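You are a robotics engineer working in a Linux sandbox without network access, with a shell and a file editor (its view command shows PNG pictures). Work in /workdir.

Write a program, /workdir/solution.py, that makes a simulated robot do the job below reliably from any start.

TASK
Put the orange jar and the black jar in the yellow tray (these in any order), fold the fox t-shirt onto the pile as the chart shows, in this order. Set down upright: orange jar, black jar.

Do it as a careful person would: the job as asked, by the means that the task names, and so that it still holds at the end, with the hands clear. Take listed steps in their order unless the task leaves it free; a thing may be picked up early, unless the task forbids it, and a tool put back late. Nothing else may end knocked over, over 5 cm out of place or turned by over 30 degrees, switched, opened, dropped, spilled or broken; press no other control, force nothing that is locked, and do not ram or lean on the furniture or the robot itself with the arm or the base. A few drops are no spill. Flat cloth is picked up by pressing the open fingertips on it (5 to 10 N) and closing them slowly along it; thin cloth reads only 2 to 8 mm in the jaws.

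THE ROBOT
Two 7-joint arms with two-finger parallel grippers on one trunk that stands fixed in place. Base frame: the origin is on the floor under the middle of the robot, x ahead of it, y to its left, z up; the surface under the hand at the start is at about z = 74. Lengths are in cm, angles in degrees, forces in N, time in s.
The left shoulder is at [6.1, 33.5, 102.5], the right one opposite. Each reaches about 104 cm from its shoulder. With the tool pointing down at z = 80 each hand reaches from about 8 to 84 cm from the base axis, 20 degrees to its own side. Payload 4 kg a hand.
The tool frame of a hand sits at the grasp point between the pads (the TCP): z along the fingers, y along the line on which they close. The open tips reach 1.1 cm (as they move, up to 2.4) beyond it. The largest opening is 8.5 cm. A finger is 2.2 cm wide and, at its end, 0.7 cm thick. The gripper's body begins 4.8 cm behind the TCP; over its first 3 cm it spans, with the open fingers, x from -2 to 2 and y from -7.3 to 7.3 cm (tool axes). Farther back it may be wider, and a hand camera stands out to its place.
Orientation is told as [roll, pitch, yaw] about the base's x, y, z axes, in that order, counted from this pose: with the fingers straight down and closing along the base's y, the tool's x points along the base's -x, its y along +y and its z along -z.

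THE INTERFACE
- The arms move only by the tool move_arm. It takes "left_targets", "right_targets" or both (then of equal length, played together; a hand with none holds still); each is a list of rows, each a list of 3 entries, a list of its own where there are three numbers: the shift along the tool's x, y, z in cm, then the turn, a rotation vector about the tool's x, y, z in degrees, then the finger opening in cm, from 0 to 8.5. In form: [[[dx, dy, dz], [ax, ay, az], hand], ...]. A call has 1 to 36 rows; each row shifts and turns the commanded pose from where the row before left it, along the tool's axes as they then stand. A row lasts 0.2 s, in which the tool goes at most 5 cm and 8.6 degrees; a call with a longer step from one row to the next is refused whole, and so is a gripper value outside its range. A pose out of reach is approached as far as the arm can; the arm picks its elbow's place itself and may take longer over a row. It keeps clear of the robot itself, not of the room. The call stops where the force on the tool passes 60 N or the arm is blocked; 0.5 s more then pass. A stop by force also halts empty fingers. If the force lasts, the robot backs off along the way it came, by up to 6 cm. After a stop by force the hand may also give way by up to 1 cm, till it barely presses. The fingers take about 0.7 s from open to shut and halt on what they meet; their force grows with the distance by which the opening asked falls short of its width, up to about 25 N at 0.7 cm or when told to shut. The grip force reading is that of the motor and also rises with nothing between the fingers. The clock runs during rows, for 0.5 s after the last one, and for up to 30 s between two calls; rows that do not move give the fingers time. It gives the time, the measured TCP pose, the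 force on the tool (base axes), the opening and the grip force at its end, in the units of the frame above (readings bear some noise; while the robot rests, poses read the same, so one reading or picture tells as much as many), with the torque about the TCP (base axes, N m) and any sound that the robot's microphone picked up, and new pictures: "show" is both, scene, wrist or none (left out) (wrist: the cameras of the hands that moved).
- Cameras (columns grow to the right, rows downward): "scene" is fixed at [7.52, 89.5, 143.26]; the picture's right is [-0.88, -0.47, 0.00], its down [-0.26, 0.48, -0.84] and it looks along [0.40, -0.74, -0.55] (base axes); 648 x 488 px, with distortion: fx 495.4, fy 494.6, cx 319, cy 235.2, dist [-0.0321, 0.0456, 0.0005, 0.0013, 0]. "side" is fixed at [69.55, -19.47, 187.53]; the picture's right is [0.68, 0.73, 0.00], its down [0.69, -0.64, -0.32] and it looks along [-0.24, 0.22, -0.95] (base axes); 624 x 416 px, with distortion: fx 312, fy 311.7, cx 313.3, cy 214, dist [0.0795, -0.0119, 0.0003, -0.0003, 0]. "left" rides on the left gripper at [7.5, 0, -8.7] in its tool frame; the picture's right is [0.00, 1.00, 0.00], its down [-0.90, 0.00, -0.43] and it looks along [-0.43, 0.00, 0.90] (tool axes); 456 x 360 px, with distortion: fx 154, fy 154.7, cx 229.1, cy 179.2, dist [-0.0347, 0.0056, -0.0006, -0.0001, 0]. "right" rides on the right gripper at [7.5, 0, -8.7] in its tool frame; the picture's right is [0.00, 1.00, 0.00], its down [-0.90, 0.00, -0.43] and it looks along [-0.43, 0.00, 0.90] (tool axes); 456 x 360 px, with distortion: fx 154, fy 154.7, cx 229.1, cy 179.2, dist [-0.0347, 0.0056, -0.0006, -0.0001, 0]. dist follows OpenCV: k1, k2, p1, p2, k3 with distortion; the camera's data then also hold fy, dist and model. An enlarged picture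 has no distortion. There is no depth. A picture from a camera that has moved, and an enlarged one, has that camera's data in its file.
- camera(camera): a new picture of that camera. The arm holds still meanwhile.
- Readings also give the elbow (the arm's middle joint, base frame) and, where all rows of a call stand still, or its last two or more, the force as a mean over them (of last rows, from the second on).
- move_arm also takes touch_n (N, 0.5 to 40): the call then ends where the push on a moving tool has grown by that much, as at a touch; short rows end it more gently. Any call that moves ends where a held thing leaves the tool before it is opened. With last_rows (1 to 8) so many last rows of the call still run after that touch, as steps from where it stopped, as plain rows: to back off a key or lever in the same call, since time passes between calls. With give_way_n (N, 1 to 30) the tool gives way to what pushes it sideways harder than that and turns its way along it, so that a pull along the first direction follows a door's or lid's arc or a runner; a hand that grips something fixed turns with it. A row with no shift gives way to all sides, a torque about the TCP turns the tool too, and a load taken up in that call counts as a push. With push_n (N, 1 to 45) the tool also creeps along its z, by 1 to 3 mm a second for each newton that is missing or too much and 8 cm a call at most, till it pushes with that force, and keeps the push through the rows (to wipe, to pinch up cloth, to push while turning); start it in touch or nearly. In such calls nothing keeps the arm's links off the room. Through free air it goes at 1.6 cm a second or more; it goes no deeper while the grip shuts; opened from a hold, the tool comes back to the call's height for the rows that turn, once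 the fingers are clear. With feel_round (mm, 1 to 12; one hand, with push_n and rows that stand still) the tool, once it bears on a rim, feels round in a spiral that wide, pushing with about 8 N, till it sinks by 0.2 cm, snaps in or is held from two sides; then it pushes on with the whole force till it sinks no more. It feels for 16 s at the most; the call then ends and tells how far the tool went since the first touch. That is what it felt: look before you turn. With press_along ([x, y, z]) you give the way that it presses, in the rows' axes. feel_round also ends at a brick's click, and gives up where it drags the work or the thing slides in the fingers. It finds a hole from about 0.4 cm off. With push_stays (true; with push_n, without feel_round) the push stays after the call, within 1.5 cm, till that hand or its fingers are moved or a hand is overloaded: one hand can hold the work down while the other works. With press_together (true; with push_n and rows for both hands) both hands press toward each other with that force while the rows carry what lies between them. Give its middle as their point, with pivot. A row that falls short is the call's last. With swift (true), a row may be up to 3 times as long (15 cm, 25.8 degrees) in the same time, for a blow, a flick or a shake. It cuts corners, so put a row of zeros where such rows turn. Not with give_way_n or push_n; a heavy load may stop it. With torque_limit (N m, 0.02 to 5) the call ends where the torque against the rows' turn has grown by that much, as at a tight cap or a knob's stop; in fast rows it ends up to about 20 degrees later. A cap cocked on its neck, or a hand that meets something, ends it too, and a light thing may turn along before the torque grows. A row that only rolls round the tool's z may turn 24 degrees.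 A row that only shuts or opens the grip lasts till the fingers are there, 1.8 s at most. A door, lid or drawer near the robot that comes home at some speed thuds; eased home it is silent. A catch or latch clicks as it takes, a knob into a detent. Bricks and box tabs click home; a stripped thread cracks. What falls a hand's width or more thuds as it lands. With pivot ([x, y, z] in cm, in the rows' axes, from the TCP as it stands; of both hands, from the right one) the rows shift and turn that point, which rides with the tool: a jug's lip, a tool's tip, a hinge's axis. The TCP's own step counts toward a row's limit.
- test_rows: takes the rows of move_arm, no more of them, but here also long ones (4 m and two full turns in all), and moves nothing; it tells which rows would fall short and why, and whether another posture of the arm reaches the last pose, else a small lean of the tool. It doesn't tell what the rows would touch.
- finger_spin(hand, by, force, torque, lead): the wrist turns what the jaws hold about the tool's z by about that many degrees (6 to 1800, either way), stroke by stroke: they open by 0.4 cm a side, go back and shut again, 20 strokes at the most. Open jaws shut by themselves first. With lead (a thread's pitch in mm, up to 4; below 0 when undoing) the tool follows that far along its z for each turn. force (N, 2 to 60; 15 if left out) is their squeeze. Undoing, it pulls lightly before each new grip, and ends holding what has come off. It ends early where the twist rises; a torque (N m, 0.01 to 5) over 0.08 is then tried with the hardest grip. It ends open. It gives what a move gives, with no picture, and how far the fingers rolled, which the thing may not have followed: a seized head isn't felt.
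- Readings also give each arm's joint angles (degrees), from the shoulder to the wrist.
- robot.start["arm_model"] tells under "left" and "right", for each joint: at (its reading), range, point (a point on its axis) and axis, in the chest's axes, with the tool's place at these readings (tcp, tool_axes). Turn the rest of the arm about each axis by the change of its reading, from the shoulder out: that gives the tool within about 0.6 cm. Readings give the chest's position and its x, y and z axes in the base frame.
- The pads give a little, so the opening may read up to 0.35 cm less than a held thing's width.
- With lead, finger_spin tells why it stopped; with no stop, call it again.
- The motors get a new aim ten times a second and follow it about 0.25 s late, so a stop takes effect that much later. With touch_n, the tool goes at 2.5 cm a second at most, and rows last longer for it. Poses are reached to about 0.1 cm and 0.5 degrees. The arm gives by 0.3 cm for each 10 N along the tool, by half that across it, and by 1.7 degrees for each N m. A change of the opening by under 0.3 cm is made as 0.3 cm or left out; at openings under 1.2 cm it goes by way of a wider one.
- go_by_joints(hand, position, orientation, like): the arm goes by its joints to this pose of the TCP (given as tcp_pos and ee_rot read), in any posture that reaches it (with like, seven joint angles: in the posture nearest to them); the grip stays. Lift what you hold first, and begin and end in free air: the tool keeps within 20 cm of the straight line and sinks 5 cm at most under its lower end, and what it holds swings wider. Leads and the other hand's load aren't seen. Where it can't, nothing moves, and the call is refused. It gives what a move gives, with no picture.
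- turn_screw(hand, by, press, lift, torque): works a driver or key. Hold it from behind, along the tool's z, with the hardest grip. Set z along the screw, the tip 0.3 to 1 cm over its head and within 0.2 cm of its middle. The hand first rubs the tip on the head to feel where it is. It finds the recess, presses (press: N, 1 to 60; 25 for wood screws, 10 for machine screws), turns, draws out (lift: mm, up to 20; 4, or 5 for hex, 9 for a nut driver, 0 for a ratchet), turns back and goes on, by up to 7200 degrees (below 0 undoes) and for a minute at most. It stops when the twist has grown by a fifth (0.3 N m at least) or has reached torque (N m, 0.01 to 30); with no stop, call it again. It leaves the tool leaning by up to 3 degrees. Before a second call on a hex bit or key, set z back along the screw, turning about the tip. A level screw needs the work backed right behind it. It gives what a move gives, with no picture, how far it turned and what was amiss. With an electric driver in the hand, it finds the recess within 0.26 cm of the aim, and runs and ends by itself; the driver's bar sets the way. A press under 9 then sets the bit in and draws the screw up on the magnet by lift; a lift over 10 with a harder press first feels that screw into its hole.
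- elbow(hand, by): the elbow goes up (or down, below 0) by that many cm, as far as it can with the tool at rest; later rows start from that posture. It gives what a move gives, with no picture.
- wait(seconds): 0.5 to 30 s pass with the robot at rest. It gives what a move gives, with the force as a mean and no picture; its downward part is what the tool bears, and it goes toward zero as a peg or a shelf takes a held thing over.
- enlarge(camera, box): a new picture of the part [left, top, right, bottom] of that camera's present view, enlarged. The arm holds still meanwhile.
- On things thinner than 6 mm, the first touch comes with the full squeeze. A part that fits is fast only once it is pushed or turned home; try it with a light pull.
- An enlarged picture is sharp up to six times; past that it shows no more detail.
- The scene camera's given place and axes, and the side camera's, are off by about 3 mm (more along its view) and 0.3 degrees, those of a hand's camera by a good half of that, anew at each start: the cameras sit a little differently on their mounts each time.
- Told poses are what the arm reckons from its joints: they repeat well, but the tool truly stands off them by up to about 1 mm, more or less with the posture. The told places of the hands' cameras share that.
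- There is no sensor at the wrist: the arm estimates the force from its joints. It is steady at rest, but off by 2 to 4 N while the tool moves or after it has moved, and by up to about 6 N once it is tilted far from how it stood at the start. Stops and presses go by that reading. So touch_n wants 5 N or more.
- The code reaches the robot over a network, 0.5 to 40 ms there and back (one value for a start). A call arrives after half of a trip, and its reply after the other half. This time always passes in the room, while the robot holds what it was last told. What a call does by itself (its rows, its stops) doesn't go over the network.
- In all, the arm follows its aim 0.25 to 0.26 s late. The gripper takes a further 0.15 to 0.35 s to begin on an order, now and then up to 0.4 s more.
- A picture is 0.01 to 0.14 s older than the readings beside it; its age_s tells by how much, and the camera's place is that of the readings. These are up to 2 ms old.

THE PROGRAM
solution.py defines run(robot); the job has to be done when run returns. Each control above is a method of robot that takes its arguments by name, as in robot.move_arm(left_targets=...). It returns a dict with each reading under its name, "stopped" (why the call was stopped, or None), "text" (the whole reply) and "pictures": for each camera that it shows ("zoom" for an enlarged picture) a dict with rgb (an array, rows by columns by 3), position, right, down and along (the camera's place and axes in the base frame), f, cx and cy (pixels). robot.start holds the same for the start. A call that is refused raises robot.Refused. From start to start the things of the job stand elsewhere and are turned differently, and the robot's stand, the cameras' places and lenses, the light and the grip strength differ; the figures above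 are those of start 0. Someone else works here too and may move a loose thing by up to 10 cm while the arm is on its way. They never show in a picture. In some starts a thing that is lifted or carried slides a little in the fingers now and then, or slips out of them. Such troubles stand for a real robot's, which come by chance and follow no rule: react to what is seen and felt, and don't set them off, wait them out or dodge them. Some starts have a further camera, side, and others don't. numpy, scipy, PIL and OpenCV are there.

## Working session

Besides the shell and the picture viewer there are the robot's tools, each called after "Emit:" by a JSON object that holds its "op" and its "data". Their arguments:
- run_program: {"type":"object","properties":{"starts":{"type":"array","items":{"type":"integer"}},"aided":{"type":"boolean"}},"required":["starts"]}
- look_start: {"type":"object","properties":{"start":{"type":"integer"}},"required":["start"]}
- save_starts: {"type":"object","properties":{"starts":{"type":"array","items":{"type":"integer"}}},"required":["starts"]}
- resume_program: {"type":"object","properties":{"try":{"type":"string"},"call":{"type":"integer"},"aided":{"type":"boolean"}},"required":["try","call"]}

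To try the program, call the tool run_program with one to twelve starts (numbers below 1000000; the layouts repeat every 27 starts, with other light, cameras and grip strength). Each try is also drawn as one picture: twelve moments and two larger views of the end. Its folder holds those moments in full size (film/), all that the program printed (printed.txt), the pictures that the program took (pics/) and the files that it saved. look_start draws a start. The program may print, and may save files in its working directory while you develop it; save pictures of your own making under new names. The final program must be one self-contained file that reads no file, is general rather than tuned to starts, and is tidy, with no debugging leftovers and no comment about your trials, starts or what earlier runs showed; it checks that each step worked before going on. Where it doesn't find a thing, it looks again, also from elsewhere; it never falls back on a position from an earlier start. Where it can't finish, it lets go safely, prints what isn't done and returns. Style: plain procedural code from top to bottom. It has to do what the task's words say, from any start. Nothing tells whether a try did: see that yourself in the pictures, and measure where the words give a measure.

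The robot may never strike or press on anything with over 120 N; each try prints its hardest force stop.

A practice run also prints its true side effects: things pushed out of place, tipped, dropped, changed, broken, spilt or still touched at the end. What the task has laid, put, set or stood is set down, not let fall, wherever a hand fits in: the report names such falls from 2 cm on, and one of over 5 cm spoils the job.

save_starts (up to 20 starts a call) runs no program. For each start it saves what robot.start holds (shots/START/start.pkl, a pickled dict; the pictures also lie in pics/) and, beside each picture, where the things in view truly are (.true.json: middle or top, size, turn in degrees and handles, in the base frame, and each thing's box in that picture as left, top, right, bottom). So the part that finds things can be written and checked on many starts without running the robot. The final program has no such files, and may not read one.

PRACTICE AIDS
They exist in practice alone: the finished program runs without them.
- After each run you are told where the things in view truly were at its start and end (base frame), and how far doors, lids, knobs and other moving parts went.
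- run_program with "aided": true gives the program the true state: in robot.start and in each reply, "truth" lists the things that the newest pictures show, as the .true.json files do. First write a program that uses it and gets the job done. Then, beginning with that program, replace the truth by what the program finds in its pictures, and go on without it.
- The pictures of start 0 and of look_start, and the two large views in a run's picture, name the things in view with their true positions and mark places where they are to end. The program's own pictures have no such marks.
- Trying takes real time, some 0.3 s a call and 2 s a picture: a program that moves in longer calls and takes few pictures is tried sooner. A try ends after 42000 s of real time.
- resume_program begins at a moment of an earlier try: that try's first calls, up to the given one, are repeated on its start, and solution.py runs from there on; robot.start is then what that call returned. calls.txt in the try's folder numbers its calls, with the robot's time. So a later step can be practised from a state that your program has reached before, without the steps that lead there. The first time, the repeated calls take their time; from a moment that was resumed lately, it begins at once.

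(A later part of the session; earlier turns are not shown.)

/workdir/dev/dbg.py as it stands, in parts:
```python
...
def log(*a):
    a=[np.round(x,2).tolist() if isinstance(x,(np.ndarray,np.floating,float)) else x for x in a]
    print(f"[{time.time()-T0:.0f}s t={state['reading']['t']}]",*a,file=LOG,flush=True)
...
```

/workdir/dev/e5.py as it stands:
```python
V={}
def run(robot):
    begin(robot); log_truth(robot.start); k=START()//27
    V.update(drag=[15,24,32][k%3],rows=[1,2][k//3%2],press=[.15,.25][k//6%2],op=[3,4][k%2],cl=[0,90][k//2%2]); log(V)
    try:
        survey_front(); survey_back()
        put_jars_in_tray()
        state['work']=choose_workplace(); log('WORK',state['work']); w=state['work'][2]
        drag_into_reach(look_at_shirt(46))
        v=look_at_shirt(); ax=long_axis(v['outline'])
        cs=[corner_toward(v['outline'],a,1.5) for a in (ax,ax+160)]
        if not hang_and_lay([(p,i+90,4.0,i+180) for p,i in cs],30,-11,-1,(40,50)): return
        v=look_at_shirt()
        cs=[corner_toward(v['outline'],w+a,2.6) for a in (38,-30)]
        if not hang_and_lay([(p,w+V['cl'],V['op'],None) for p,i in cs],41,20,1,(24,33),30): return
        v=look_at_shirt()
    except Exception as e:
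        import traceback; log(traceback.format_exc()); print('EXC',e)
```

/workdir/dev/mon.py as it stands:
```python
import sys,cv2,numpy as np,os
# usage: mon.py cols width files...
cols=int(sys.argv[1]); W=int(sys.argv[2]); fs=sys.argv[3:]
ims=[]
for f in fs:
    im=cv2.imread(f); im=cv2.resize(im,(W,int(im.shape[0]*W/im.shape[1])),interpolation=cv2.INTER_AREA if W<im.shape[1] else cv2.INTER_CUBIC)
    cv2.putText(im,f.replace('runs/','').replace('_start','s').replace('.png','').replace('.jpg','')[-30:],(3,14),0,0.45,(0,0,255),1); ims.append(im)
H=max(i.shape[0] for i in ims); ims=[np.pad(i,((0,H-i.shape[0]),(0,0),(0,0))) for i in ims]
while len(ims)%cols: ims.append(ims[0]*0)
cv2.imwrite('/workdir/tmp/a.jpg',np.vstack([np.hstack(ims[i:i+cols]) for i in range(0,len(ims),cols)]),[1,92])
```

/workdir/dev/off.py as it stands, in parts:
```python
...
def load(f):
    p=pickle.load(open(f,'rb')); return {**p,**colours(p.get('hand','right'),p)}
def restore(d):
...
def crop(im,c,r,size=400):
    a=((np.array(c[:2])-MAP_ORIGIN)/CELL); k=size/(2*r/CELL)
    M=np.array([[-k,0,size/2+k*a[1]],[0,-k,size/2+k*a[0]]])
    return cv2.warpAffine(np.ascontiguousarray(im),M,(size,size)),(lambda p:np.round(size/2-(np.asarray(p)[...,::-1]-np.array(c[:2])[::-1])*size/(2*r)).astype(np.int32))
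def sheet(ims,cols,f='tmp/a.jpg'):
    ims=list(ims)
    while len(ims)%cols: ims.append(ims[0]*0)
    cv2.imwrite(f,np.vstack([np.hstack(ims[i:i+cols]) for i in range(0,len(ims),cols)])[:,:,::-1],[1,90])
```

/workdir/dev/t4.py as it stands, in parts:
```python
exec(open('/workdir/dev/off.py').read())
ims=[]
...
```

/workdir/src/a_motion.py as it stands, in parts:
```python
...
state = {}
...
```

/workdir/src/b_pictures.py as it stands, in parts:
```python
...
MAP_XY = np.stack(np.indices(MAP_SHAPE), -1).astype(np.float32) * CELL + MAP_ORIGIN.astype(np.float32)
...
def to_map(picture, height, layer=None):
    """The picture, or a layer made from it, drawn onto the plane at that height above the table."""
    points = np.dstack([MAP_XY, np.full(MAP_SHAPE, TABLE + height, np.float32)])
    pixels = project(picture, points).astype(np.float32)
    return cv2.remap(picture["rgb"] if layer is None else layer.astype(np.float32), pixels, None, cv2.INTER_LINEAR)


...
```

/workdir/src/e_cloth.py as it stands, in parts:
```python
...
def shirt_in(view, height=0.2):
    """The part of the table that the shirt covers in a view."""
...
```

Emit:
{"op": "run_program", "data": {"starts": [324,357,386,409,444,461,510,530,547,576,613,641], "aided": true}}

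```text
start 324: the program ran to its end; ended at 137 s after 89 calls; force stops 0; side effects: none; picture: runs/009_start324/film.png
truly, at the start (base frame, cm): orange jar middle [36.1, 47.5, 76.6], turned -117.0 degrees; jar tray top [55.8, 47.4, 74.4], turned -103.0 degrees; black jar middle [40.8, 39.0, 76.6], turned -89.0 degrees; fox t-shirt middle [71.7, -37.6, 77.6], its own corners (two of the hem, then the upper outer ends) [[64.4, -34.6, 74.2], [71.5, -36.3, 74.2], [72.7, -47.9, 74.1], [69.7, -27.9, 74.1]], the middle of its top edge [78.9, -41.8, 74.5], 19% lying open; yellow tray middle [55.8, 47.4, 75.2], turned -103.0 degrees
truly, at the end (base frame, cm): orange jar middle [55.0, 43.8, 77.0], turned -61.0 degrees; jar tray top [55.8, 47.4, 74.4], turned -103.0 degrees; black jar middle [56.8, 51.4, 76.4], turned 165.0 degrees; fox t-shirt middle [46.9, -3.6, 74.6], its own corners (two of the hem, then the upper outer ends) [[66.0, 10.4, 74.1], [67.0, -18.9, 74.2], [39.5, -19.9, 74.1], [38.7, 12.0, 74.5]], the middle of its top edge [27.2, -3.5, 74.2], 87% lying open; yellow tray middle [55.8, 47.4, 75.2], turned -103.0 degrees

start 357: the program ran to its end; ended at 94 s after 66 calls; force stops 0; side effects: none; picture: runs/009_start357/film.png
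truly, at the start (base frame, cm): orange jar middle [38.2, 62.0, 76.6], turned -103.0 degrees; jar tray top [58.1, 49.7, 74.4], turned -119.0 degrees; black jar middle [42.5, 51.2, 76.6], turned -103.0 degrees; fox t-shirt middle [73.4, -16.1, 77.6], its own corners (two of the hem, then the upper outer ends) [[66.0, -13.2, 74.2], [73.2, -14.8, 74.2], [74.5, -26.4, 74.1], [71.3, -6.4, 74.1]], the middle of its top edge [80.6, -20.3, 74.5], 19% lying open; yellow tray middle [58.1, 49.7, 75.2], turned -119.0 degrees; folded shirt middle [42.2, -24.4, 77.1], turned -86.0 degrees; folded shirt middle [43.4, -23.7, 75.0], turned -89.0 degrees
truly, at the end (base frame, cm): orange jar middle [60.1, 52.6, 77.0], turned 96.0 degrees; jar tray top [58.1, 49.7, 74.4], turned -119.0 degrees; black jar middle [56.0, 46.1, 77.0], turned -88.0 degrees; fox t-shirt middle [48.1, 19.8, 74.6], its own corners (two of the hem, then the upper outer ends) [[66.4, 33.8, 74.2], [66.6, 4.6, 74.3], [40.4, -4.4, 75.2], [41.9, 39.5, 76.5]], the middle of its top edge [50.9, 17.6, 74.6], 66% lying open; folded shirt middle [42.2, -24.4, 77.1], turned -86.0 degrees; folded shirt middle [43.4, -23.7, 75.0], turned -89.0 degrees

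start 386: the program ran to its end; ended at 122 s after 75 calls; force stops 0; side effects: none; picture: runs/009_start386/film.png
truly, at the start (base frame, cm): orange jar middle [41.2, 57.2, 76.6], turned -80.0 degrees; jar tray top [57.6, 55.0, 74.4], turned -71.0 degrees; black jar middle [43.7, 48.6, 76.6], turned -93.0 degrees; fox t-shirt middle [73.7, -29.8, 77.6], its own corners (two of the hem, then the upper outer ends) [[66.3, -27.0, 74.2], [73.5, -28.5, 74.2], [74.9, -40.1, 74.1], [71.5, -20.1, 74.1]], the middle of its top edge [81.0, -33.8, 74.5], 20% lying open; folded shirt middle [46.2, -18.1, 77.1], turned -100.0 degrees; folded shirt middle [47.1, -18.3, 75.0], turned -103.0 degrees; yellow tray middle [57.6, 55.0, 75.2], turned -71.0 degrees
truly, at the end (base frame, cm): orange jar middle [56.5, 58.6, 77.0], turned 174.0 degrees; jar tray top [57.6, 55.1, 74.4], turned -71.0 degrees; black jar middle [58.7, 51.5, 77.0], turned -45.0 degrees; fox t-shirt middle [52.0, 24.9, 74.5], its own corners (two of the hem, then the upper outer ends) [[74.4, 36.8, 74.2], [73.6, 7.6, 74.4], [43.3, 8.8, 74.1], [44.5, 39.6, 74.1]], the middle of its top edge [32.4, 26.0, 74.2], 91% lying open; folded shirt middle [46.1, -18.1, 77.1], turned -100.0 degrees; folded shirt middle [47.1, -18.3, 75.0], turned -103.0 degrees

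start 409: the program ran to its end; ended at 125 s after 75 calls; force stops 0; side effects: none; picture: runs/009_start409/film.png
truly, at the start (base frame, cm): orange jar middle [35.5, 18.4, 76.6], turned -84.0 degrees; jar tray top [57.6, 5.0, 74.4], turned -110.0 degrees; black jar middle [39.9, 10.0, 76.6], turned -59.0 degrees; fox t-shirt middle [70.7, -67.5, 77.6], its own corners (two of the hem, then the upper outer ends) [[62.8, -67.3, 74.2], [70.0, -66.4, 74.2], [75.2, -76.9, 74.1], [65.4, -59.1, 74.1]], the middle of its top edge [78.9, -68.9, 74.5], 19% lying open; yellow tray middle [57.6, 5.0, 75.2], turned -110.0 degrees; folded shirt middle [40.0, -69.8, 77.1], turned -96.0 degrees; folded shirt middle [41.0, -70.1, 75.0], turned -99.0 degrees
truly, at the end (base frame, cm): orange jar middle [59.1, 8.4, 77.0], turned -167.0 degrees; jar tray top [57.6, 5.0, 74.4], turned -110.0 degrees; black jar middle [56.2, 0.8, 77.0], turned 45.0 degrees; fox t-shirt middle [46.0, -25.7, 74.5], its own corners (two of the hem, then the upper outer ends) [[68.4, -11.5, 74.2], [67.6, -41.8, 74.4], [38.9, -42.0, 74.6], [40.0, -10.0, 74.5]], the middle of its top edge [26.2, -25.1, 74.2], 90% lying open; yellow tray middle [57.6, 5.0, 75.2], turned -110.0 degrees

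start 444: the program ran to its end; ended at 125 s after 75 calls; force stops 0; side effects: none; picture: runs/009_start444/film.png
truly, at the start (base frame, cm): orange jar middle [38.1, 40.3, 76.6], turned -88.0 degrees; jar tray top [60.2, 37.9, 74.4], turned -86.0 degrees; black jar middle [44.8, 31.7, 76.6], turned -106.0 degrees; fox t-shirt middle [79.7, -36.5, 77.6], its own corners (two of the hem, then the upper outer ends) [[72.1, -38.5, 74.2], [78.7, -35.6, 74.2], [86.7, -44.2, 74.1], [72.2, -29.9, 74.1]], the middle of its top edge [88.0, -35.6, 74.5], 19% lying open; yellow tray middle [60.2, 37.9, 75.2], turned -86.0 degrees; folded shirt middle [45.8, -31.6, 77.1], turned -114.0 degrees; folded shirt middle [46.7, -31.2, 75.0], turned -117.0 degrees
truly, at the end (base frame, cm): orange jar middle [60.1, 41.6, 77.0], turned 175.0 degrees; jar tray top [60.2, 37.9, 74.4], turned -86.0 degrees; black jar middle [60.7, 33.7, 77.0], turned -9.0 degrees; fox t-shirt middle [53.2, 9.8, 74.5], its own corners (two of the hem, then the upper outer ends) [[76.0, 22.2, 74.2], [72.0, -9.3, 74.2], [44.4, -5.9, 74.1], [48.1, 27.1, 74.1]], the middle of its top edge [33.4, 12.2, 74.2], 89% lying open; yellow tray middle [60.2, 37.9, 75.2], turned -86.0 degrees

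start 461: the program ran to its end; ended at 125 s after 75 calls; force stops 0; side effects: none; picture: runs/009_start461/film.png
truly, at the start (base frame, cm): orange jar middle [34.7, 37.3, 76.6], turned -104.0 degrees; jar tray top [53.1, 33.2, 74.4], turned -66.0 degrees; black jar middle [37.5, 25.4, 76.6], turned -67.0 degrees; fox t-shirt middle [71.6, -51.2, 77.6], its own corners (two of the hem, then the upper outer ends) [[63.8, -50.0, 74.2], [71.1, -50.0, 74.2], [75.1, -60.9, 74.1], [67.3, -42.2, 74.1]], the middle of its top edge [79.6, -53.5, 74.5], 19% lying open; folded shirt middle [43.5, -34.3, 77.1], turned -91.0 degrees; folded shirt middle [44.5, -34.1, 75.0], turned -94.0 degrees; yellow tray middle [53.1, 33.2, 75.2], turned -66.0 degrees
truly, at the end (base frame, cm): orange jar middle [51.9, 36.2, 77.0], turned -179.0 degrees; jar tray top [53.1, 33.2, 74.4], turned -66.0 degrees; black jar middle [54.9, 29.2, 77.0], turned 62.0 degrees; fox t-shirt middle [48.2, 5.0, 74.5], its own corners (two of the hem, then the upper outer ends) [[69.5, 17.0, 74.2], [67.1, -12.8, 74.2], [38.7, -9.5, 74.3], [41.5, 21.3, 74.1]], the middle of its top edge [29.1, 5.9, 74.2], 86% lying open; yellow tray middle [53.1, 33.2, 75.2], turned -66.0 degrees

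start 510: the program ran to its end; ended at 122 s after 75 calls; force stops 0; side effects: none; picture: runs/009_start510/film.png
truly, at the start (base frame, cm): orange jar middle [29.0, 33.0, 76.6], turned -98.0 degrees; jar tray top [51.7, 18.7, 74.4], turned -99.0 degrees; black jar middle [32.1, 25.2, 76.6], turned -82.0 degrees; fox t-shirt middle [64.8, -49.0, 77.6], its own corners (two of the hem, then the upper outer ends) [[56.9, -49.4, 74.2], [64.0, -47.9, 74.2], [70.0, -57.9, 74.1], [58.8, -41.0, 74.1]], the middle of its top edge [73.1, -49.7, 74.5], 20% lying open; yellow tray middle [51.7, 18.7, 75.2], turned -99.0 degrees; folded shirt middle [37.0, -41.7, 77.1], turned -65.0 degrees; folded shirt middle [37.7, -41.1, 75.0], turned -67.0 degrees
truly, at the end (base frame, cm): orange jar middle [52.3, 22.1, 77.0], turned 164.0 degrees; jar tray top [51.7, 18.7, 74.4], turned -99.0 degrees; black jar middle [50.9, 14.5, 77.0], turned 26.0 degrees; fox t-shirt middle [44.0, -2.8, 74.9], its own corners (two of the hem, then the upper outer ends) [[22.1, 5.0, 74.2], [29.4, -12.2, 74.9], [61.7, -20.1, 75.2], [36.1, 11.9, 75.4]], the middle of its top edge [60.0, 3.1, 74.2], 68% lying open; yellow tray middle [51.7, 18.7, 75.2], turned -99.0 degrees

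start 530: the program ran to its end; ended at 134 s after 87 calls; force stops 0; side effects: none; picture: runs/009_start530/film.png
truly, at the start (base frame, cm): orange jar middle [40.8, 40.1, 76.6], turned -78.0 degrees; jar tray top [60.6, 42.4, 74.4], turned -116.0 degrees; black jar middle [46.2, 30.2, 76.6], turned -75.0 degrees; fox t-shirt middle [77.4, -45.2, 77.6], its own corners (two of the hem, then the upper outer ends) [[69.9, -47.6, 74.2], [76.4, -44.3, 74.2], [84.7, -52.5, 74.1], [69.6, -39.0, 74.1]], the middle of its top edge [85.6, -43.8, 74.5], 20% lying open; folded shirt middle [48.2, -37.8, 77.1], turned -79.0 degrees; folded shirt middle [49.2, -36.5, 75.0], turned -82.0 degrees; yellow tray middle [60.6, 42.4, 75.2], turned -116.0 degrees
truly, at the end (base frame, cm): orange jar middle [59.0, 39.2, 77.0], turned -25.0 degrees; jar tray top [60.6, 42.4, 74.4], turned -116.0 degrees; black jar middle [63.0, 46.1, 77.0], turned 132.0 degrees; fox t-shirt middle [52.1, 3.9, 74.5], its own corners (two of the hem, then the upper outer ends) [[74.5, 17.0, 74.2], [72.2, -10.8, 74.2], [44.4, -11.1, 74.4], [45.4, 21.1, 75.2]], the middle of its top edge [32.6, 3.3, 74.2], 89% lying open; yellow tray middle [60.6, 42.4, 75.2], turned -116.0 degrees

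start 547: the program ran to its end; ended at 119 s after 75 calls; force stops 0; side effects: none; picture: runs/009_start547/film.png
truly, at the start (base frame, cm): orange jar middle [33.9, 47.4, 76.6], turned -97.0 degrees; jar tray top [58.1, 43.6, 74.4], turned -67.0 degrees; black jar middle [38.3, 37.1, 76.6], turned -104.0 degrees; fox t-shirt middle [68.8, -32.5, 77.6], its own corners (two of the hem, then the upper outer ends) [[61.4, -29.7, 74.2], [68.5, -31.2, 74.2], [70.0, -42.8, 74.1], [66.6, -22.8, 74.1]], the middle of its top edge [76.1, -36.6, 74.5], 20% lying open; yellow tray middle [58.1, 43.6, 75.2], turned -67.0 degrees; folding chart middle [79.2, -1.6, 87.3], turned -101.0 degrees
truly, at the end (base frame, cm): orange jar middle [56.7, 47.0, 77.0], turned 170.0 degrees; jar tray top [58.1, 43.6, 74.4], turned -67.0 degrees; black jar middle [59.5, 40.4, 77.0], turned 13.0 degrees; fox t-shirt middle [47.7, 16.5, 74.6], its own corners (two of the hem, then the upper outer ends) [[70.5, 26.3, 74.2], [65.4, -3.6, 75.0], [36.8, 3.8, 74.5], [45.0, 37.4, 75.2]], the middle of its top edge [28.7, 20.2, 74.2], 88% lying open; folded shirt middle [40.3, -46.0, 77.1], turned -68.0 degrees; folded shirt middle [41.1, -45.2, 75.0], turned -70.0 degrees

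start 576: the program ran to its end; ended at 121 s after 75 calls; force stops 0; side effects: none; picture: runs/009_start576/film.png
truly, at the start (base frame, cm): orange jar middle [36.6, 15.8, 76.6], turned -111.0 degrees; jar tray top [53.9, 15.8, 74.4], turned -78.0 degrees; black jar middle [39.5, 5.6, 76.6], turned -91.0 degrees; fox t-shirt middle [66.0, -67.3, 77.6], its own corners (two of the hem, then the upper outer ends) [[58.1, -67.1, 74.2], [65.3, -66.2, 74.2], [70.4, -76.7, 74.1], [60.7, -58.9, 74.1]], the middle of its top edge [74.2, -68.8, 74.5], 19% lying open; folded shirt middle [42.9, -72.1, 77.1], turned -84.0 degrees; folded shirt middle [44.1, -71.2, 75.0], turned -87.0 degrees; yellow tray middle [53.9, 15.8, 75.2], turned -78.0 degrees
truly, at the end (base frame, cm): orange jar middle [53.3, 19.3, 77.0], turned -158.0 degrees; jar tray top [53.9, 15.8, 74.4], turned -78.0 degrees; black jar middle [55.0, 11.4, 77.0], turned 52.0 degrees; fox t-shirt middle [48.4, -16.8, 74.5], its own corners (two of the hem, then the upper outer ends) [[68.2, -2.2, 74.2], [69.1, -32.9, 74.2], [38.8, -31.6, 74.1], [39.9, 0.9, 74.1]], the middle of its top edge [29.1, -17.1, 74.2], 88% lying open; yellow tray middle [53.9, 15.8, 75.2], turned -78.0 degrees

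start 613: the program ran to its end; ended at 121 s after 75 calls; force stops 0; side effects: none; picture: runs/009_start613/film.png
truly, at the start (base frame, cm): orange jar middle [38.3, 38.7, 76.6], turned -108.0 degrees; jar tray top [57.6, 32.7, 74.4], turned -108.0 degrees; black jar middle [45.0, 26.0, 76.6], turned -61.0 degrees; fox t-shirt middle [80.7, -45.3, 77.6], its own corners (two of the hem, then the upper outer ends) [[73.2, -47.8, 74.2], [79.7, -44.5, 74.2], [88.2, -52.5, 74.1], [72.8, -39.2, 74.1]], the middle of its top edge [88.9, -43.8, 74.5], 19% lying open; yellow tray middle [57.6, 32.7, 75.2], turned -108.0 degrees
truly, at the end (base frame, cm): orange jar middle [56.2, 29.4, 77.0], turned -45.0 degrees; jar tray top [57.6, 32.7, 74.4], turned -108.0 degrees; black jar middle [59.0, 36.5, 77.0], turned -158.0 degrees; fox t-shirt middle [51.1, -8.7, 74.5], its own corners (two of the hem, then the upper outer ends) [[72.7, 5.6, 74.5], [73.1, -24.6, 74.2], [43.3, -24.5, 74.1], [42.4, 10.0, 74.9]], the middle of its top edge [31.4, -9.3, 74.2], 92% lying open; yellow tray middle [57.6, 32.7, 75.2], turned -108.0 degrees

start 641: the program ran to its end; ended at 122 s after 75 calls; force stops 0; side effects: none; picture: runs/009_start641/film.png
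truly, at the start (base frame, cm): orange jar middle [33.5, 28.6, 76.6], turned -107.0 degrees; jar tray top [57.0, 19.5, 74.4], turned -114.0 degrees; black jar middle [40.0, 20.4, 76.6], turned -104.0 degrees; fox t-shirt middle [71.2, -56.5, 77.6], its own corners (two of the hem, then the upper outer ends) [[63.6, -54.5, 74.2], [70.8, -55.3, 74.2], [73.6, -66.6, 74.1], [67.9, -47.1, 74.1]], the middle of its top edge [78.9, -59.7, 74.5], 20% lying open; yellow tray middle [57.0, 19.5, 75.2], turned -114.0 degrees; folded shirt middle [41.3, -60.6, 77.1], turned -105.0 degrees; folded shirt middle [42.3, -60.5, 75.0], turned -108.0 degrees
truly, at the end (base frame, cm): orange jar middle [55.3, 16.2, 77.0], turned -32.0 degrees; jar tray top [57.0, 19.5, 74.4], turned -114.0 degrees; black jar middle [58.7, 22.9, 77.0], turned 163.0 degrees; fox t-shirt middle [47.6, -11.2, 74.5], its own corners (two of the hem, then the upper outer ends) [[69.8, 0.9, 74.2], [67.6, -26.8, 74.3], [39.5, -27.1, 74.4], [39.3, 5.8, 74.1]], the middle of its top edge [28.2, -10.7, 74.2], 89% lying open; yellow tray middle [57.0, 19.5, 75.2], turned -114.0 degrees
```

```bash
cd /workdir; cat > dev/last.py <<'E'
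exec(open('/workdir/dev/off.py').read())
# usage: last.py run pattern index radius size cols
run,pat,idx,rad,size,cols=sys.argv[1],sys.argv[2],eval(sys.argv[3]),float(sys.argv[4]),int(sys.argv[5]),int(sys.argv[6])
ims=[]
for d in sorted(glob.glob('runs/'+run+'*')):
    if not restore(d): continue
    fs=sorted(glob.glob(d+'/p*'+pat+'*.pkl'))
    for i in np.atleast_1d(idx):
        if i>=len(fs) or -i>len(fs): ims.append(np.zeros((size,size,3),np.uint8)); continue
        v=load(fs[i]); m=shirt_in(v); P=MAP_XY[m]; c=(P.min(0)+P.max(0))/2 if len(P) else state['pile'][:2]
        im=crop(to_map(v,0),c,rad,size)[0]; im=np.clip(im*(190/np.percentile(im,90)),0,255).astype(np.uint8)
        cv2.putText(im,d.split('start')[1]+' '+os.path.basename(fs[i])[:3],(3,14),0,0.5,(255,0,0),1); ims.append(im)
sheet(ims,cols)
E
python dev/last.py 009 look_at_shirt -1 28 400 4
```

```text
(no output)
```

View /workdir/tmp/a.jpg

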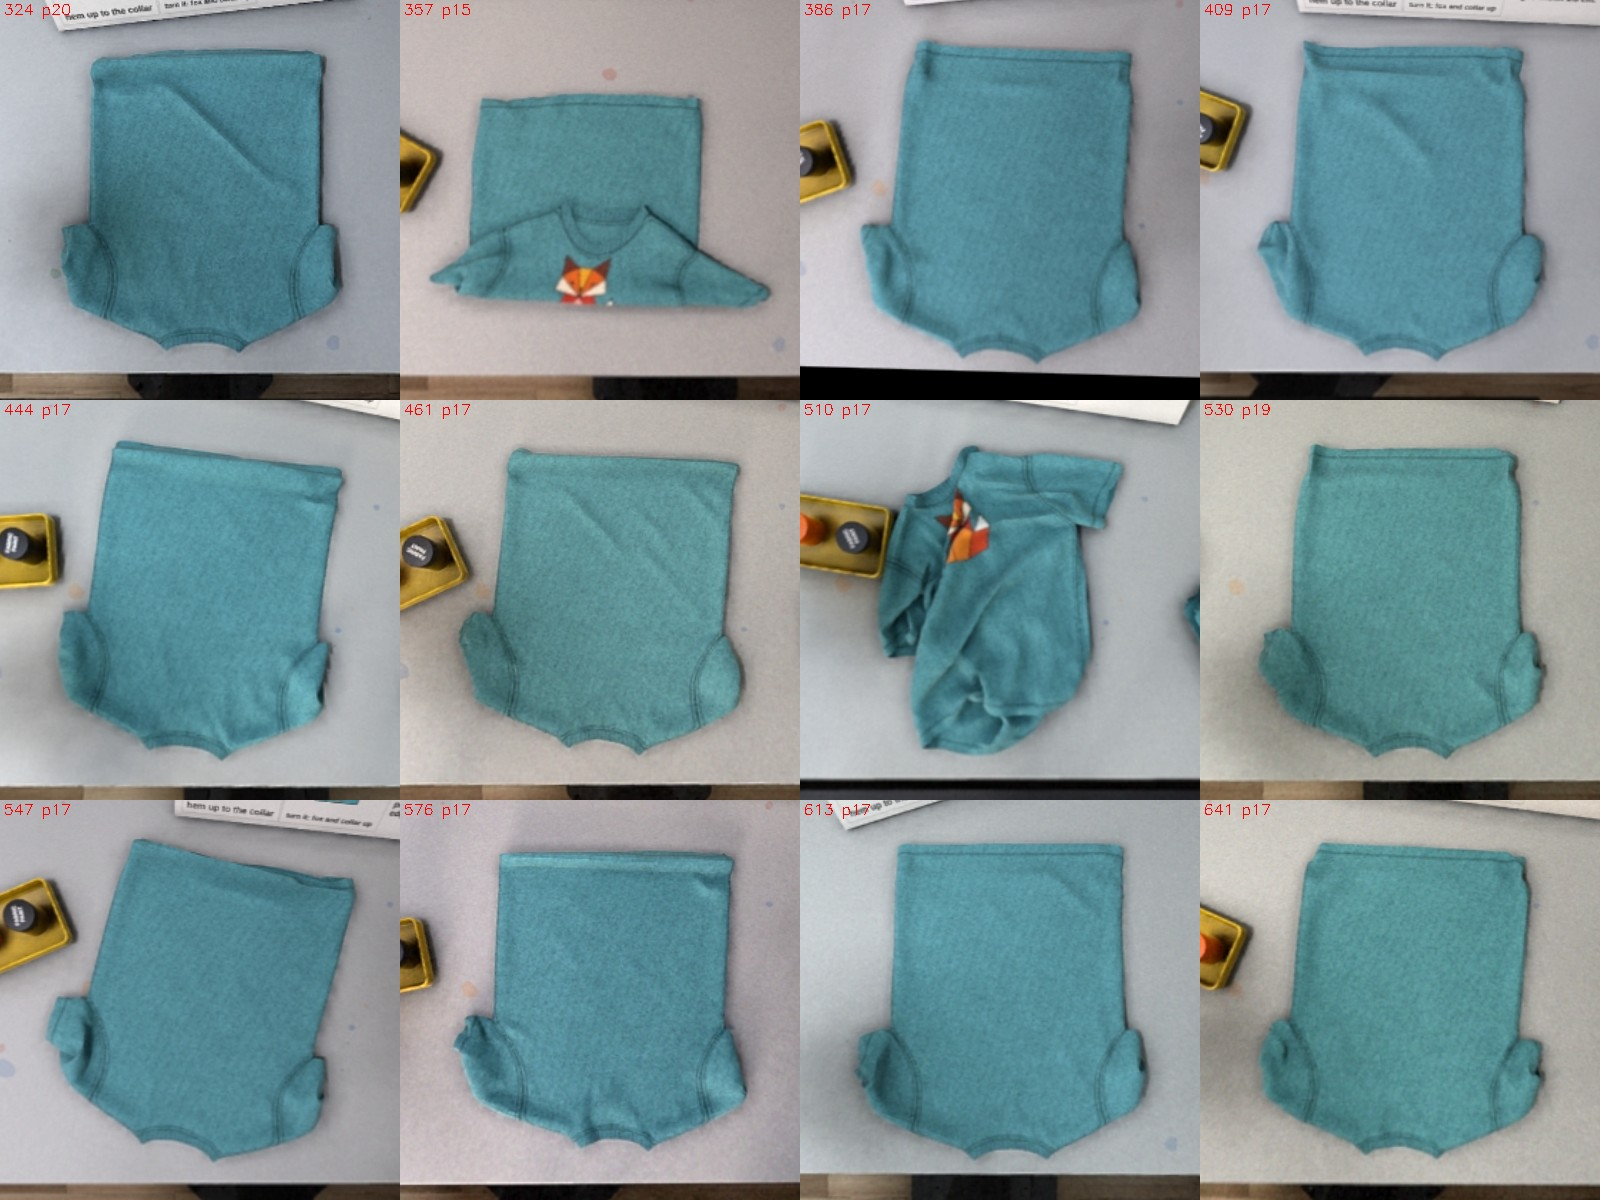

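```bash
cd /workdir
python dev/last.py 009 look_at_shirt "[1,2]" 30 266 6; for d in runs/009*; do echo $d $(grep -h "drag\|APART" $d/log.txt | cut -d']' -f2- | tr -d "'"); done; cat > dev/lg.sh <<'E'
#!/bin/bash
# usage: lg.sh rundir from_t to_t
awk -v a=$2 -v b=$3 '{match($0,/t=[0-9.]+/); t=substr($0,RSTART+2,RLENGTH-2)+0; if(t>=a&&t<=b)print}' /workdir/runs/$1/log.txt | grep -v "TRUE" | sed -E 's/^\[[0-9]+s /[/; s/ err\[(-?0\.[0-2],?){6}\]//g; s/ j\[[^]]*\]//g; s/\.0([],])/\1/g; s/-0([],])/0\1/g' | cut -c1-${4:-260}
E
chmod +x dev/lg.sh; dev/lg.sh 009_start357 64 99
```

```text
runs/009_start324 {drag: 15, rows: 1, press: 0.15, op: 3, cl: 0} APART 47.88 APART 29.28
runs/009_start357 {drag: 24, rows: 1, press: 0.15, op: 4, cl: 0} APART 45.84
runs/009_start386 {drag: 32, rows: 1, press: 0.15, op: 3, cl: 90} APART 48.39 APART 26.94
runs/009_start409 {drag: 15, rows: 2, press: 0.15, op: 4, cl: 90} APART 42.89 APART 26.46
runs/009_start444 {drag: 24, rows: 2, press: 0.15, op: 3, cl: 0} APART 47.94 APART 30.31
runs/009_start461 {drag: 32, rows: 2, press: 0.15, op: 4, cl: 0} APART 42.55 APART 28.84
runs/009_start510 {drag: 15, rows: 1, press: 0.25, op: 3, cl: 90} APART 38.37 APART 21.27
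runs/009_start530 {drag: 24, rows: 1, press: 0.25, op: 4, cl: 90} APART 44.25 APART 26.27
runs/009_start547 {drag: 32, rows: 1, press: 0.25, op: 3, cl: 0} APART 44.64 APART 29.49
runs/009_start576 {drag: 15, rows: 2, press: 0.25, op: 4, cl: 0} APART 44.29 APART 28.96
runs/009_start613 {drag: 24, rows: 2, press: 0.25, op: 3, cl: 90} APART 42.57 APART 26.81
runs/009_start641 {drag: 32, rows: 2, press: 0.25, op: 4, cl: 90} APART 44.64 APART 26.86
[t=64.7]   mv r [50.7,6.8,84.9,94,0,0,4] err[-0.1,-0.1,-0.1,-0.1,-0.3,0.1] F[0.4,-0.5,-1.5] w4.0 n 4 
[t=66.8]   mv r [53.6,-11.7,122.6,0,5.5,2.3,8.5] err[0.1,-0.1,-0.1,-0.1,-0.3,0.2] F[-0.4,0.4,1.8] w8.52 | l [38,30,104,0,0,0,8.5] F[0.9,0.3,0.3] w8.52 n 7 
[t=66.8]   pic p13_look_at_shirt
[t=70.7]   mv l [51.3,6.6,82,113.7,0,0,4] err[-0.1,0,0.1,-0.3,0,0] F[-0.2,-0.2,0.3] w4.0 | r [73.8,-20.9,82,-82.3,0,0,4] err[-0.1,0,-0.1,0.1,-0.4,-0.2] F[0.7,-0.7,-1.8] w4.08 n 10 
[t=72]   mv l [51.3,6.6,76.1,113.7,0,0,4] err[-0.1,0,0.2,-0.3,0,0] F[0.5,1.1,2.8] w4.0 | r [73.8,-20.9,76.1,-82.3,0,0,4] err[0,0,0.3,0.2,-0.1,0] F[-1.9,-0.8,7.3] w4.08 n 4 
[t=73.2]   mv l [51.3,6.6,76.2,113.7,0,0,0] err[-0.2,0,0.2,-0.3,0,0] F[-0.3,0.1,3] w0.48 | r [73.8,-20.9,76.2,-82.3,0,0,0] err[0,0,0.4,0.2,0.1,0.2] F[-0.6,-1.2,6.4] w0.36 n 1 
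[t=77.9]   mv l [76.2,34.3,113,70,20,0.2,0] F[0.7,-1.1,-1.5] w0.44 | r [73,-5.6,113,-126.1,22.1,9.3,0] err[0.1,-0.1,-0.1,-0.1,-0.4,0.1] F[1.1,-0.6,-0.5] w0.32 n 15 
[t=80.7]   mv l [76.6,39.3,113,70,21.9,1.8,0] err[0,-1.5,0,-0.4,-0.3,-0.7] F[1,-5.4,-0.6] w0.44 | r [72.6,-10.6,113,-126.1,20.8,7.2,0] err[0.2,1.2,-0.2,-0.1,-0.1,0.8] F[0,3.6,0.3] w0.36 n 11 stopped in row 11 (right hand): the force on the tool changed by as m
[t=80.7] APART 45.84
[t=80.7]   pic p14_hang_scene
[t=84.3]   mv l [43.5,39.8,76.9,70,0,0,0] err[-0.1,0.2,-0.1,0.3,0.3,0.4] F[2.1,-3.2,1] w0.44 | r [39.8,-5.8,76.9,-125.6,0,0,0] err[0,-0.5,0.1,-0.3,0.3,-0.6] F[1.9,3.1,0.9] w0.32 n 15 
[t=87]   mv l [43.5,39.8,84.9,70,0,0,4] err[0,0.2,0,0.3,0.2,0.5] F[0.3,0.5,-1.4] w4.04 | r [39.8,-5.8,84.9,-125.6,0,0,4] err[0.1,-0.5,-0.1,0,0,-0.6] F[-0.2,-0.9,-1.1] w4.04 n 4 
[t=90.1]   mv l [46.4,16.7,123.1,0,1.9,-0.7,8.5] err[0,0.2,-0.1,0.3,0.2,0.3] F[0.2,0.3,0.5] w8.52 | r [38,-30,104,0,0,0,8.5] err[-0.1,0.2,0,-0.5,0.6,-0.3] F[0.3,0.1,-1.4] w8.52 n 8 stopped in row 8 (right hand): the arm was blocked (upper arm on something outs
[t=90.1]   pic p15_look_at_shirt
[t=92]   mv l [64.4,33.3,82,85.4,0,0,4] err[-17.6,-16.1,40.3,-83,1.9,-0.2] F[0.7,-0.4,-0.6] w4.0 | r [64.7,6.8,82,85.4,1.6,1.1,4] err[-26.2,-35.7,22.1,-84,-0.2,-2.4] F[1.1,-1.5,-0.9] w4.0 n 8 stopped in row 1 (right hand): the arm was blocked; the commanded po
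[t=94.1]   mv l [46.8,17.2,130.3,2.4,1.9,-0.2,4] err[0,0,-4.2,0,-0.1,0] F[-0.2,-0.3,-0.7] w4.0 | r [38.6,-28.9,112.1,1.4,1.4,-1.3,4] err[0,0,-2.7,0,0,0] F[0.7,-0.5,-3.4] w4.0 n 4 
```

View /workdir/tmp/a.jpg

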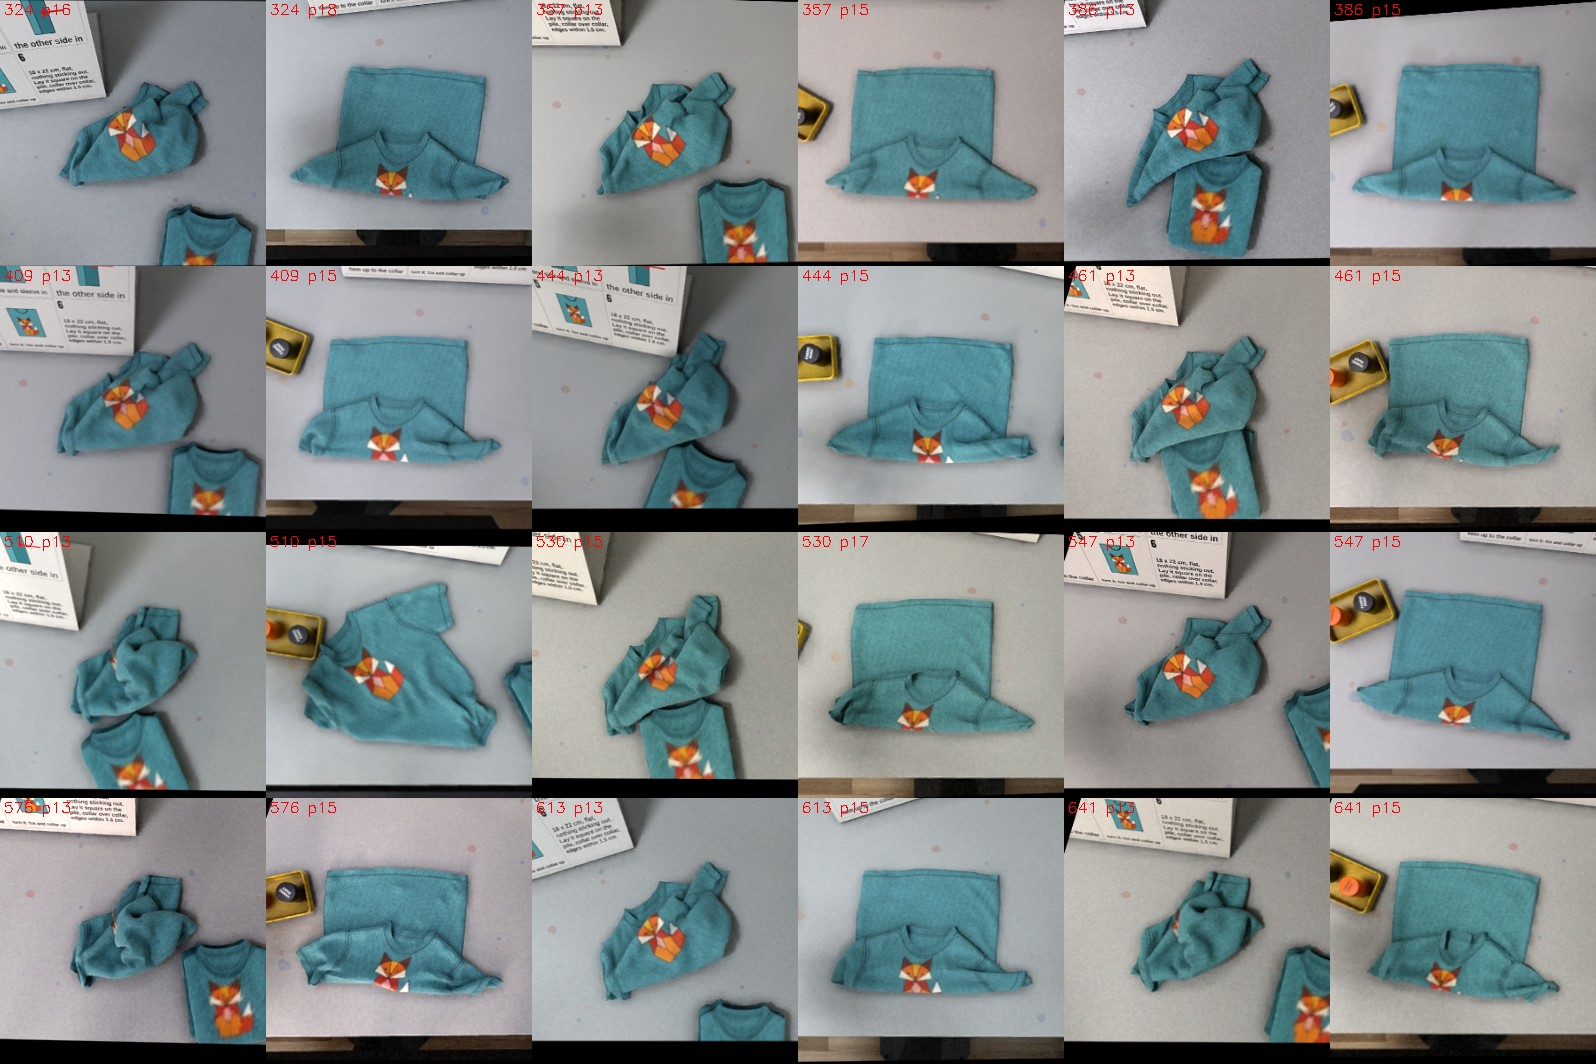

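```bash
cd /workdir; grep -c "blocked" runs/009*/log.txt | tr '\n' ' '; echo; grep "mv" runs/009_start357/log.txt | grep -o "t=[0-9.]*\]\| r \[[^]]*\][^|]*j\[[^]]*\]" | sed -E 's/ err.* j/ j/' | paste -sd' ' | sed 's/t=/\nt=/g' | grep " r " ; grep -i "blocked" runs/009_start357/calls.txt | cut -c1-600; ls runs/009_start357/film; python dev/mon.py 2 640 runs/009_start357/film/1[01]_*.png
```

```text
runs/009_start324/log.txt:0 runs/009_start357/log.txt:2 runs/009_start386/log.txt:2 runs/009_start409/log.txt:0 runs/009_start444/log.txt:0 runs/009_start461/log.txt:0 runs/009_start510/log.txt:0 runs/009_start530/log.txt:0 runs/009_start547/log.txt:0 runs/009_start576/log.txt:0 runs/009_start613/log.txt:0 runs/009_start641/log.txt:0 
t=3.7]  r [24.5,-26.0,118.0,0.0,15.0,0.0,8.5] j[18,-26,-6,102,3,90,-24] 
t=6.0]  r [49.8,-5.5,118.0,0.0,27.0,0.0,8.5] j[25,14,-24,73,26,76,-50] 
t=8.0]  r [36.0,-31.8,110.0,0.0,0.0,0.0,8.5] j[-6,-1,-7,98,0,84,-1] 
t=55.1]  r [64.7,-15.9,110.9,0.0,3.9,1.1,8.5] j[14,44,-9,30,6,102,-18] 
t=57.8]  r [71.3,-5.5,82.0,94.0,1.8,0.8,4.0] j[18,69,-22,32,20,79,65] 
t=59.1]  r [71.3,-5.5,76.1,94.0,-0.0,0.0,4.0] j[18,74,-21,30,20,78,65] 
t=60.6]  r [71.3,-5.5,76.2,94.0,-0.0,0.0,0.0] j[18,74,-21,29,20,78,65] 
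t=63.0]  r [50.7,6.8,76.9,94.0,0.0,0.0,0.0] j[31,58,-22,71,22,56,38] 
t=64.7]  r [50.7,6.8,84.9,94.0,0.0,0.0,4.0] j[30,52,-24,67,20,65,40] 
t=66.8]  r [53.6,-11.7,122.6,0.0,5.5,2.3,8.5] j[22,30,-4,33,2,111,-25] 
t=70.7]  r [73.8,-20.9,82.0,-82.3,0.0,0.0,4.0] j[13,66,10,38,-10,78,-89] 
t=72.0]  r [73.8,-20.9,76.1,-82.3,-0.0,0.0,4.0] j[13,69,10,40,-10,71,-88] 
t=73.2]  r [73.8,-20.9,76.2,-82.3,-0.0,0.0,0.0] j[13,68,10,41,-10,71,-88] 
t=77.9]  r [73.0,-5.6,113.0,-126.1,22.1,9.3,0.0] j[26,45,18,28,-16,84,-144] 
t=80.7]  r [72.6,-10.6,113.0,-126.1,20.8,7.2,0.0] j[24,43,18,32,-16,84,-140] 
t=84.3]  r [39.8,-5.8,76.9,-125.6,0.0,0.0,0.0] j[49,40,15,110,-17,32,-149] 
t=87.0]  r [39.8,-5.8,84.9,-125.6,0.0,0.0,4.0] j[52,32,19,106,-13,45,-151] 
t=90.1]  r [38.0,-30.0,104.0,0.0,0.0,0.0,8.5] j[-61,16,-82,104,17,74,-25] 
t=92.0]  r [64.7,6.8,82.0,85.4,1.6,1.1,4.0] j[-56,14,-78,103,16,74,-24] 
t=94.1]  r [38.6,-28.9,112.1,1.4,1.4,-1.3,4.0] j[-60,11,-80,95,13,82,-20]
00_0s.png
01_13s.png
02_19s.png
03_32s.png
04_37s.png
05_49s.png
06_55s.png
07_67s.png
08_72s.png
09_81s.png
10_87s.png
11_94s.png
```

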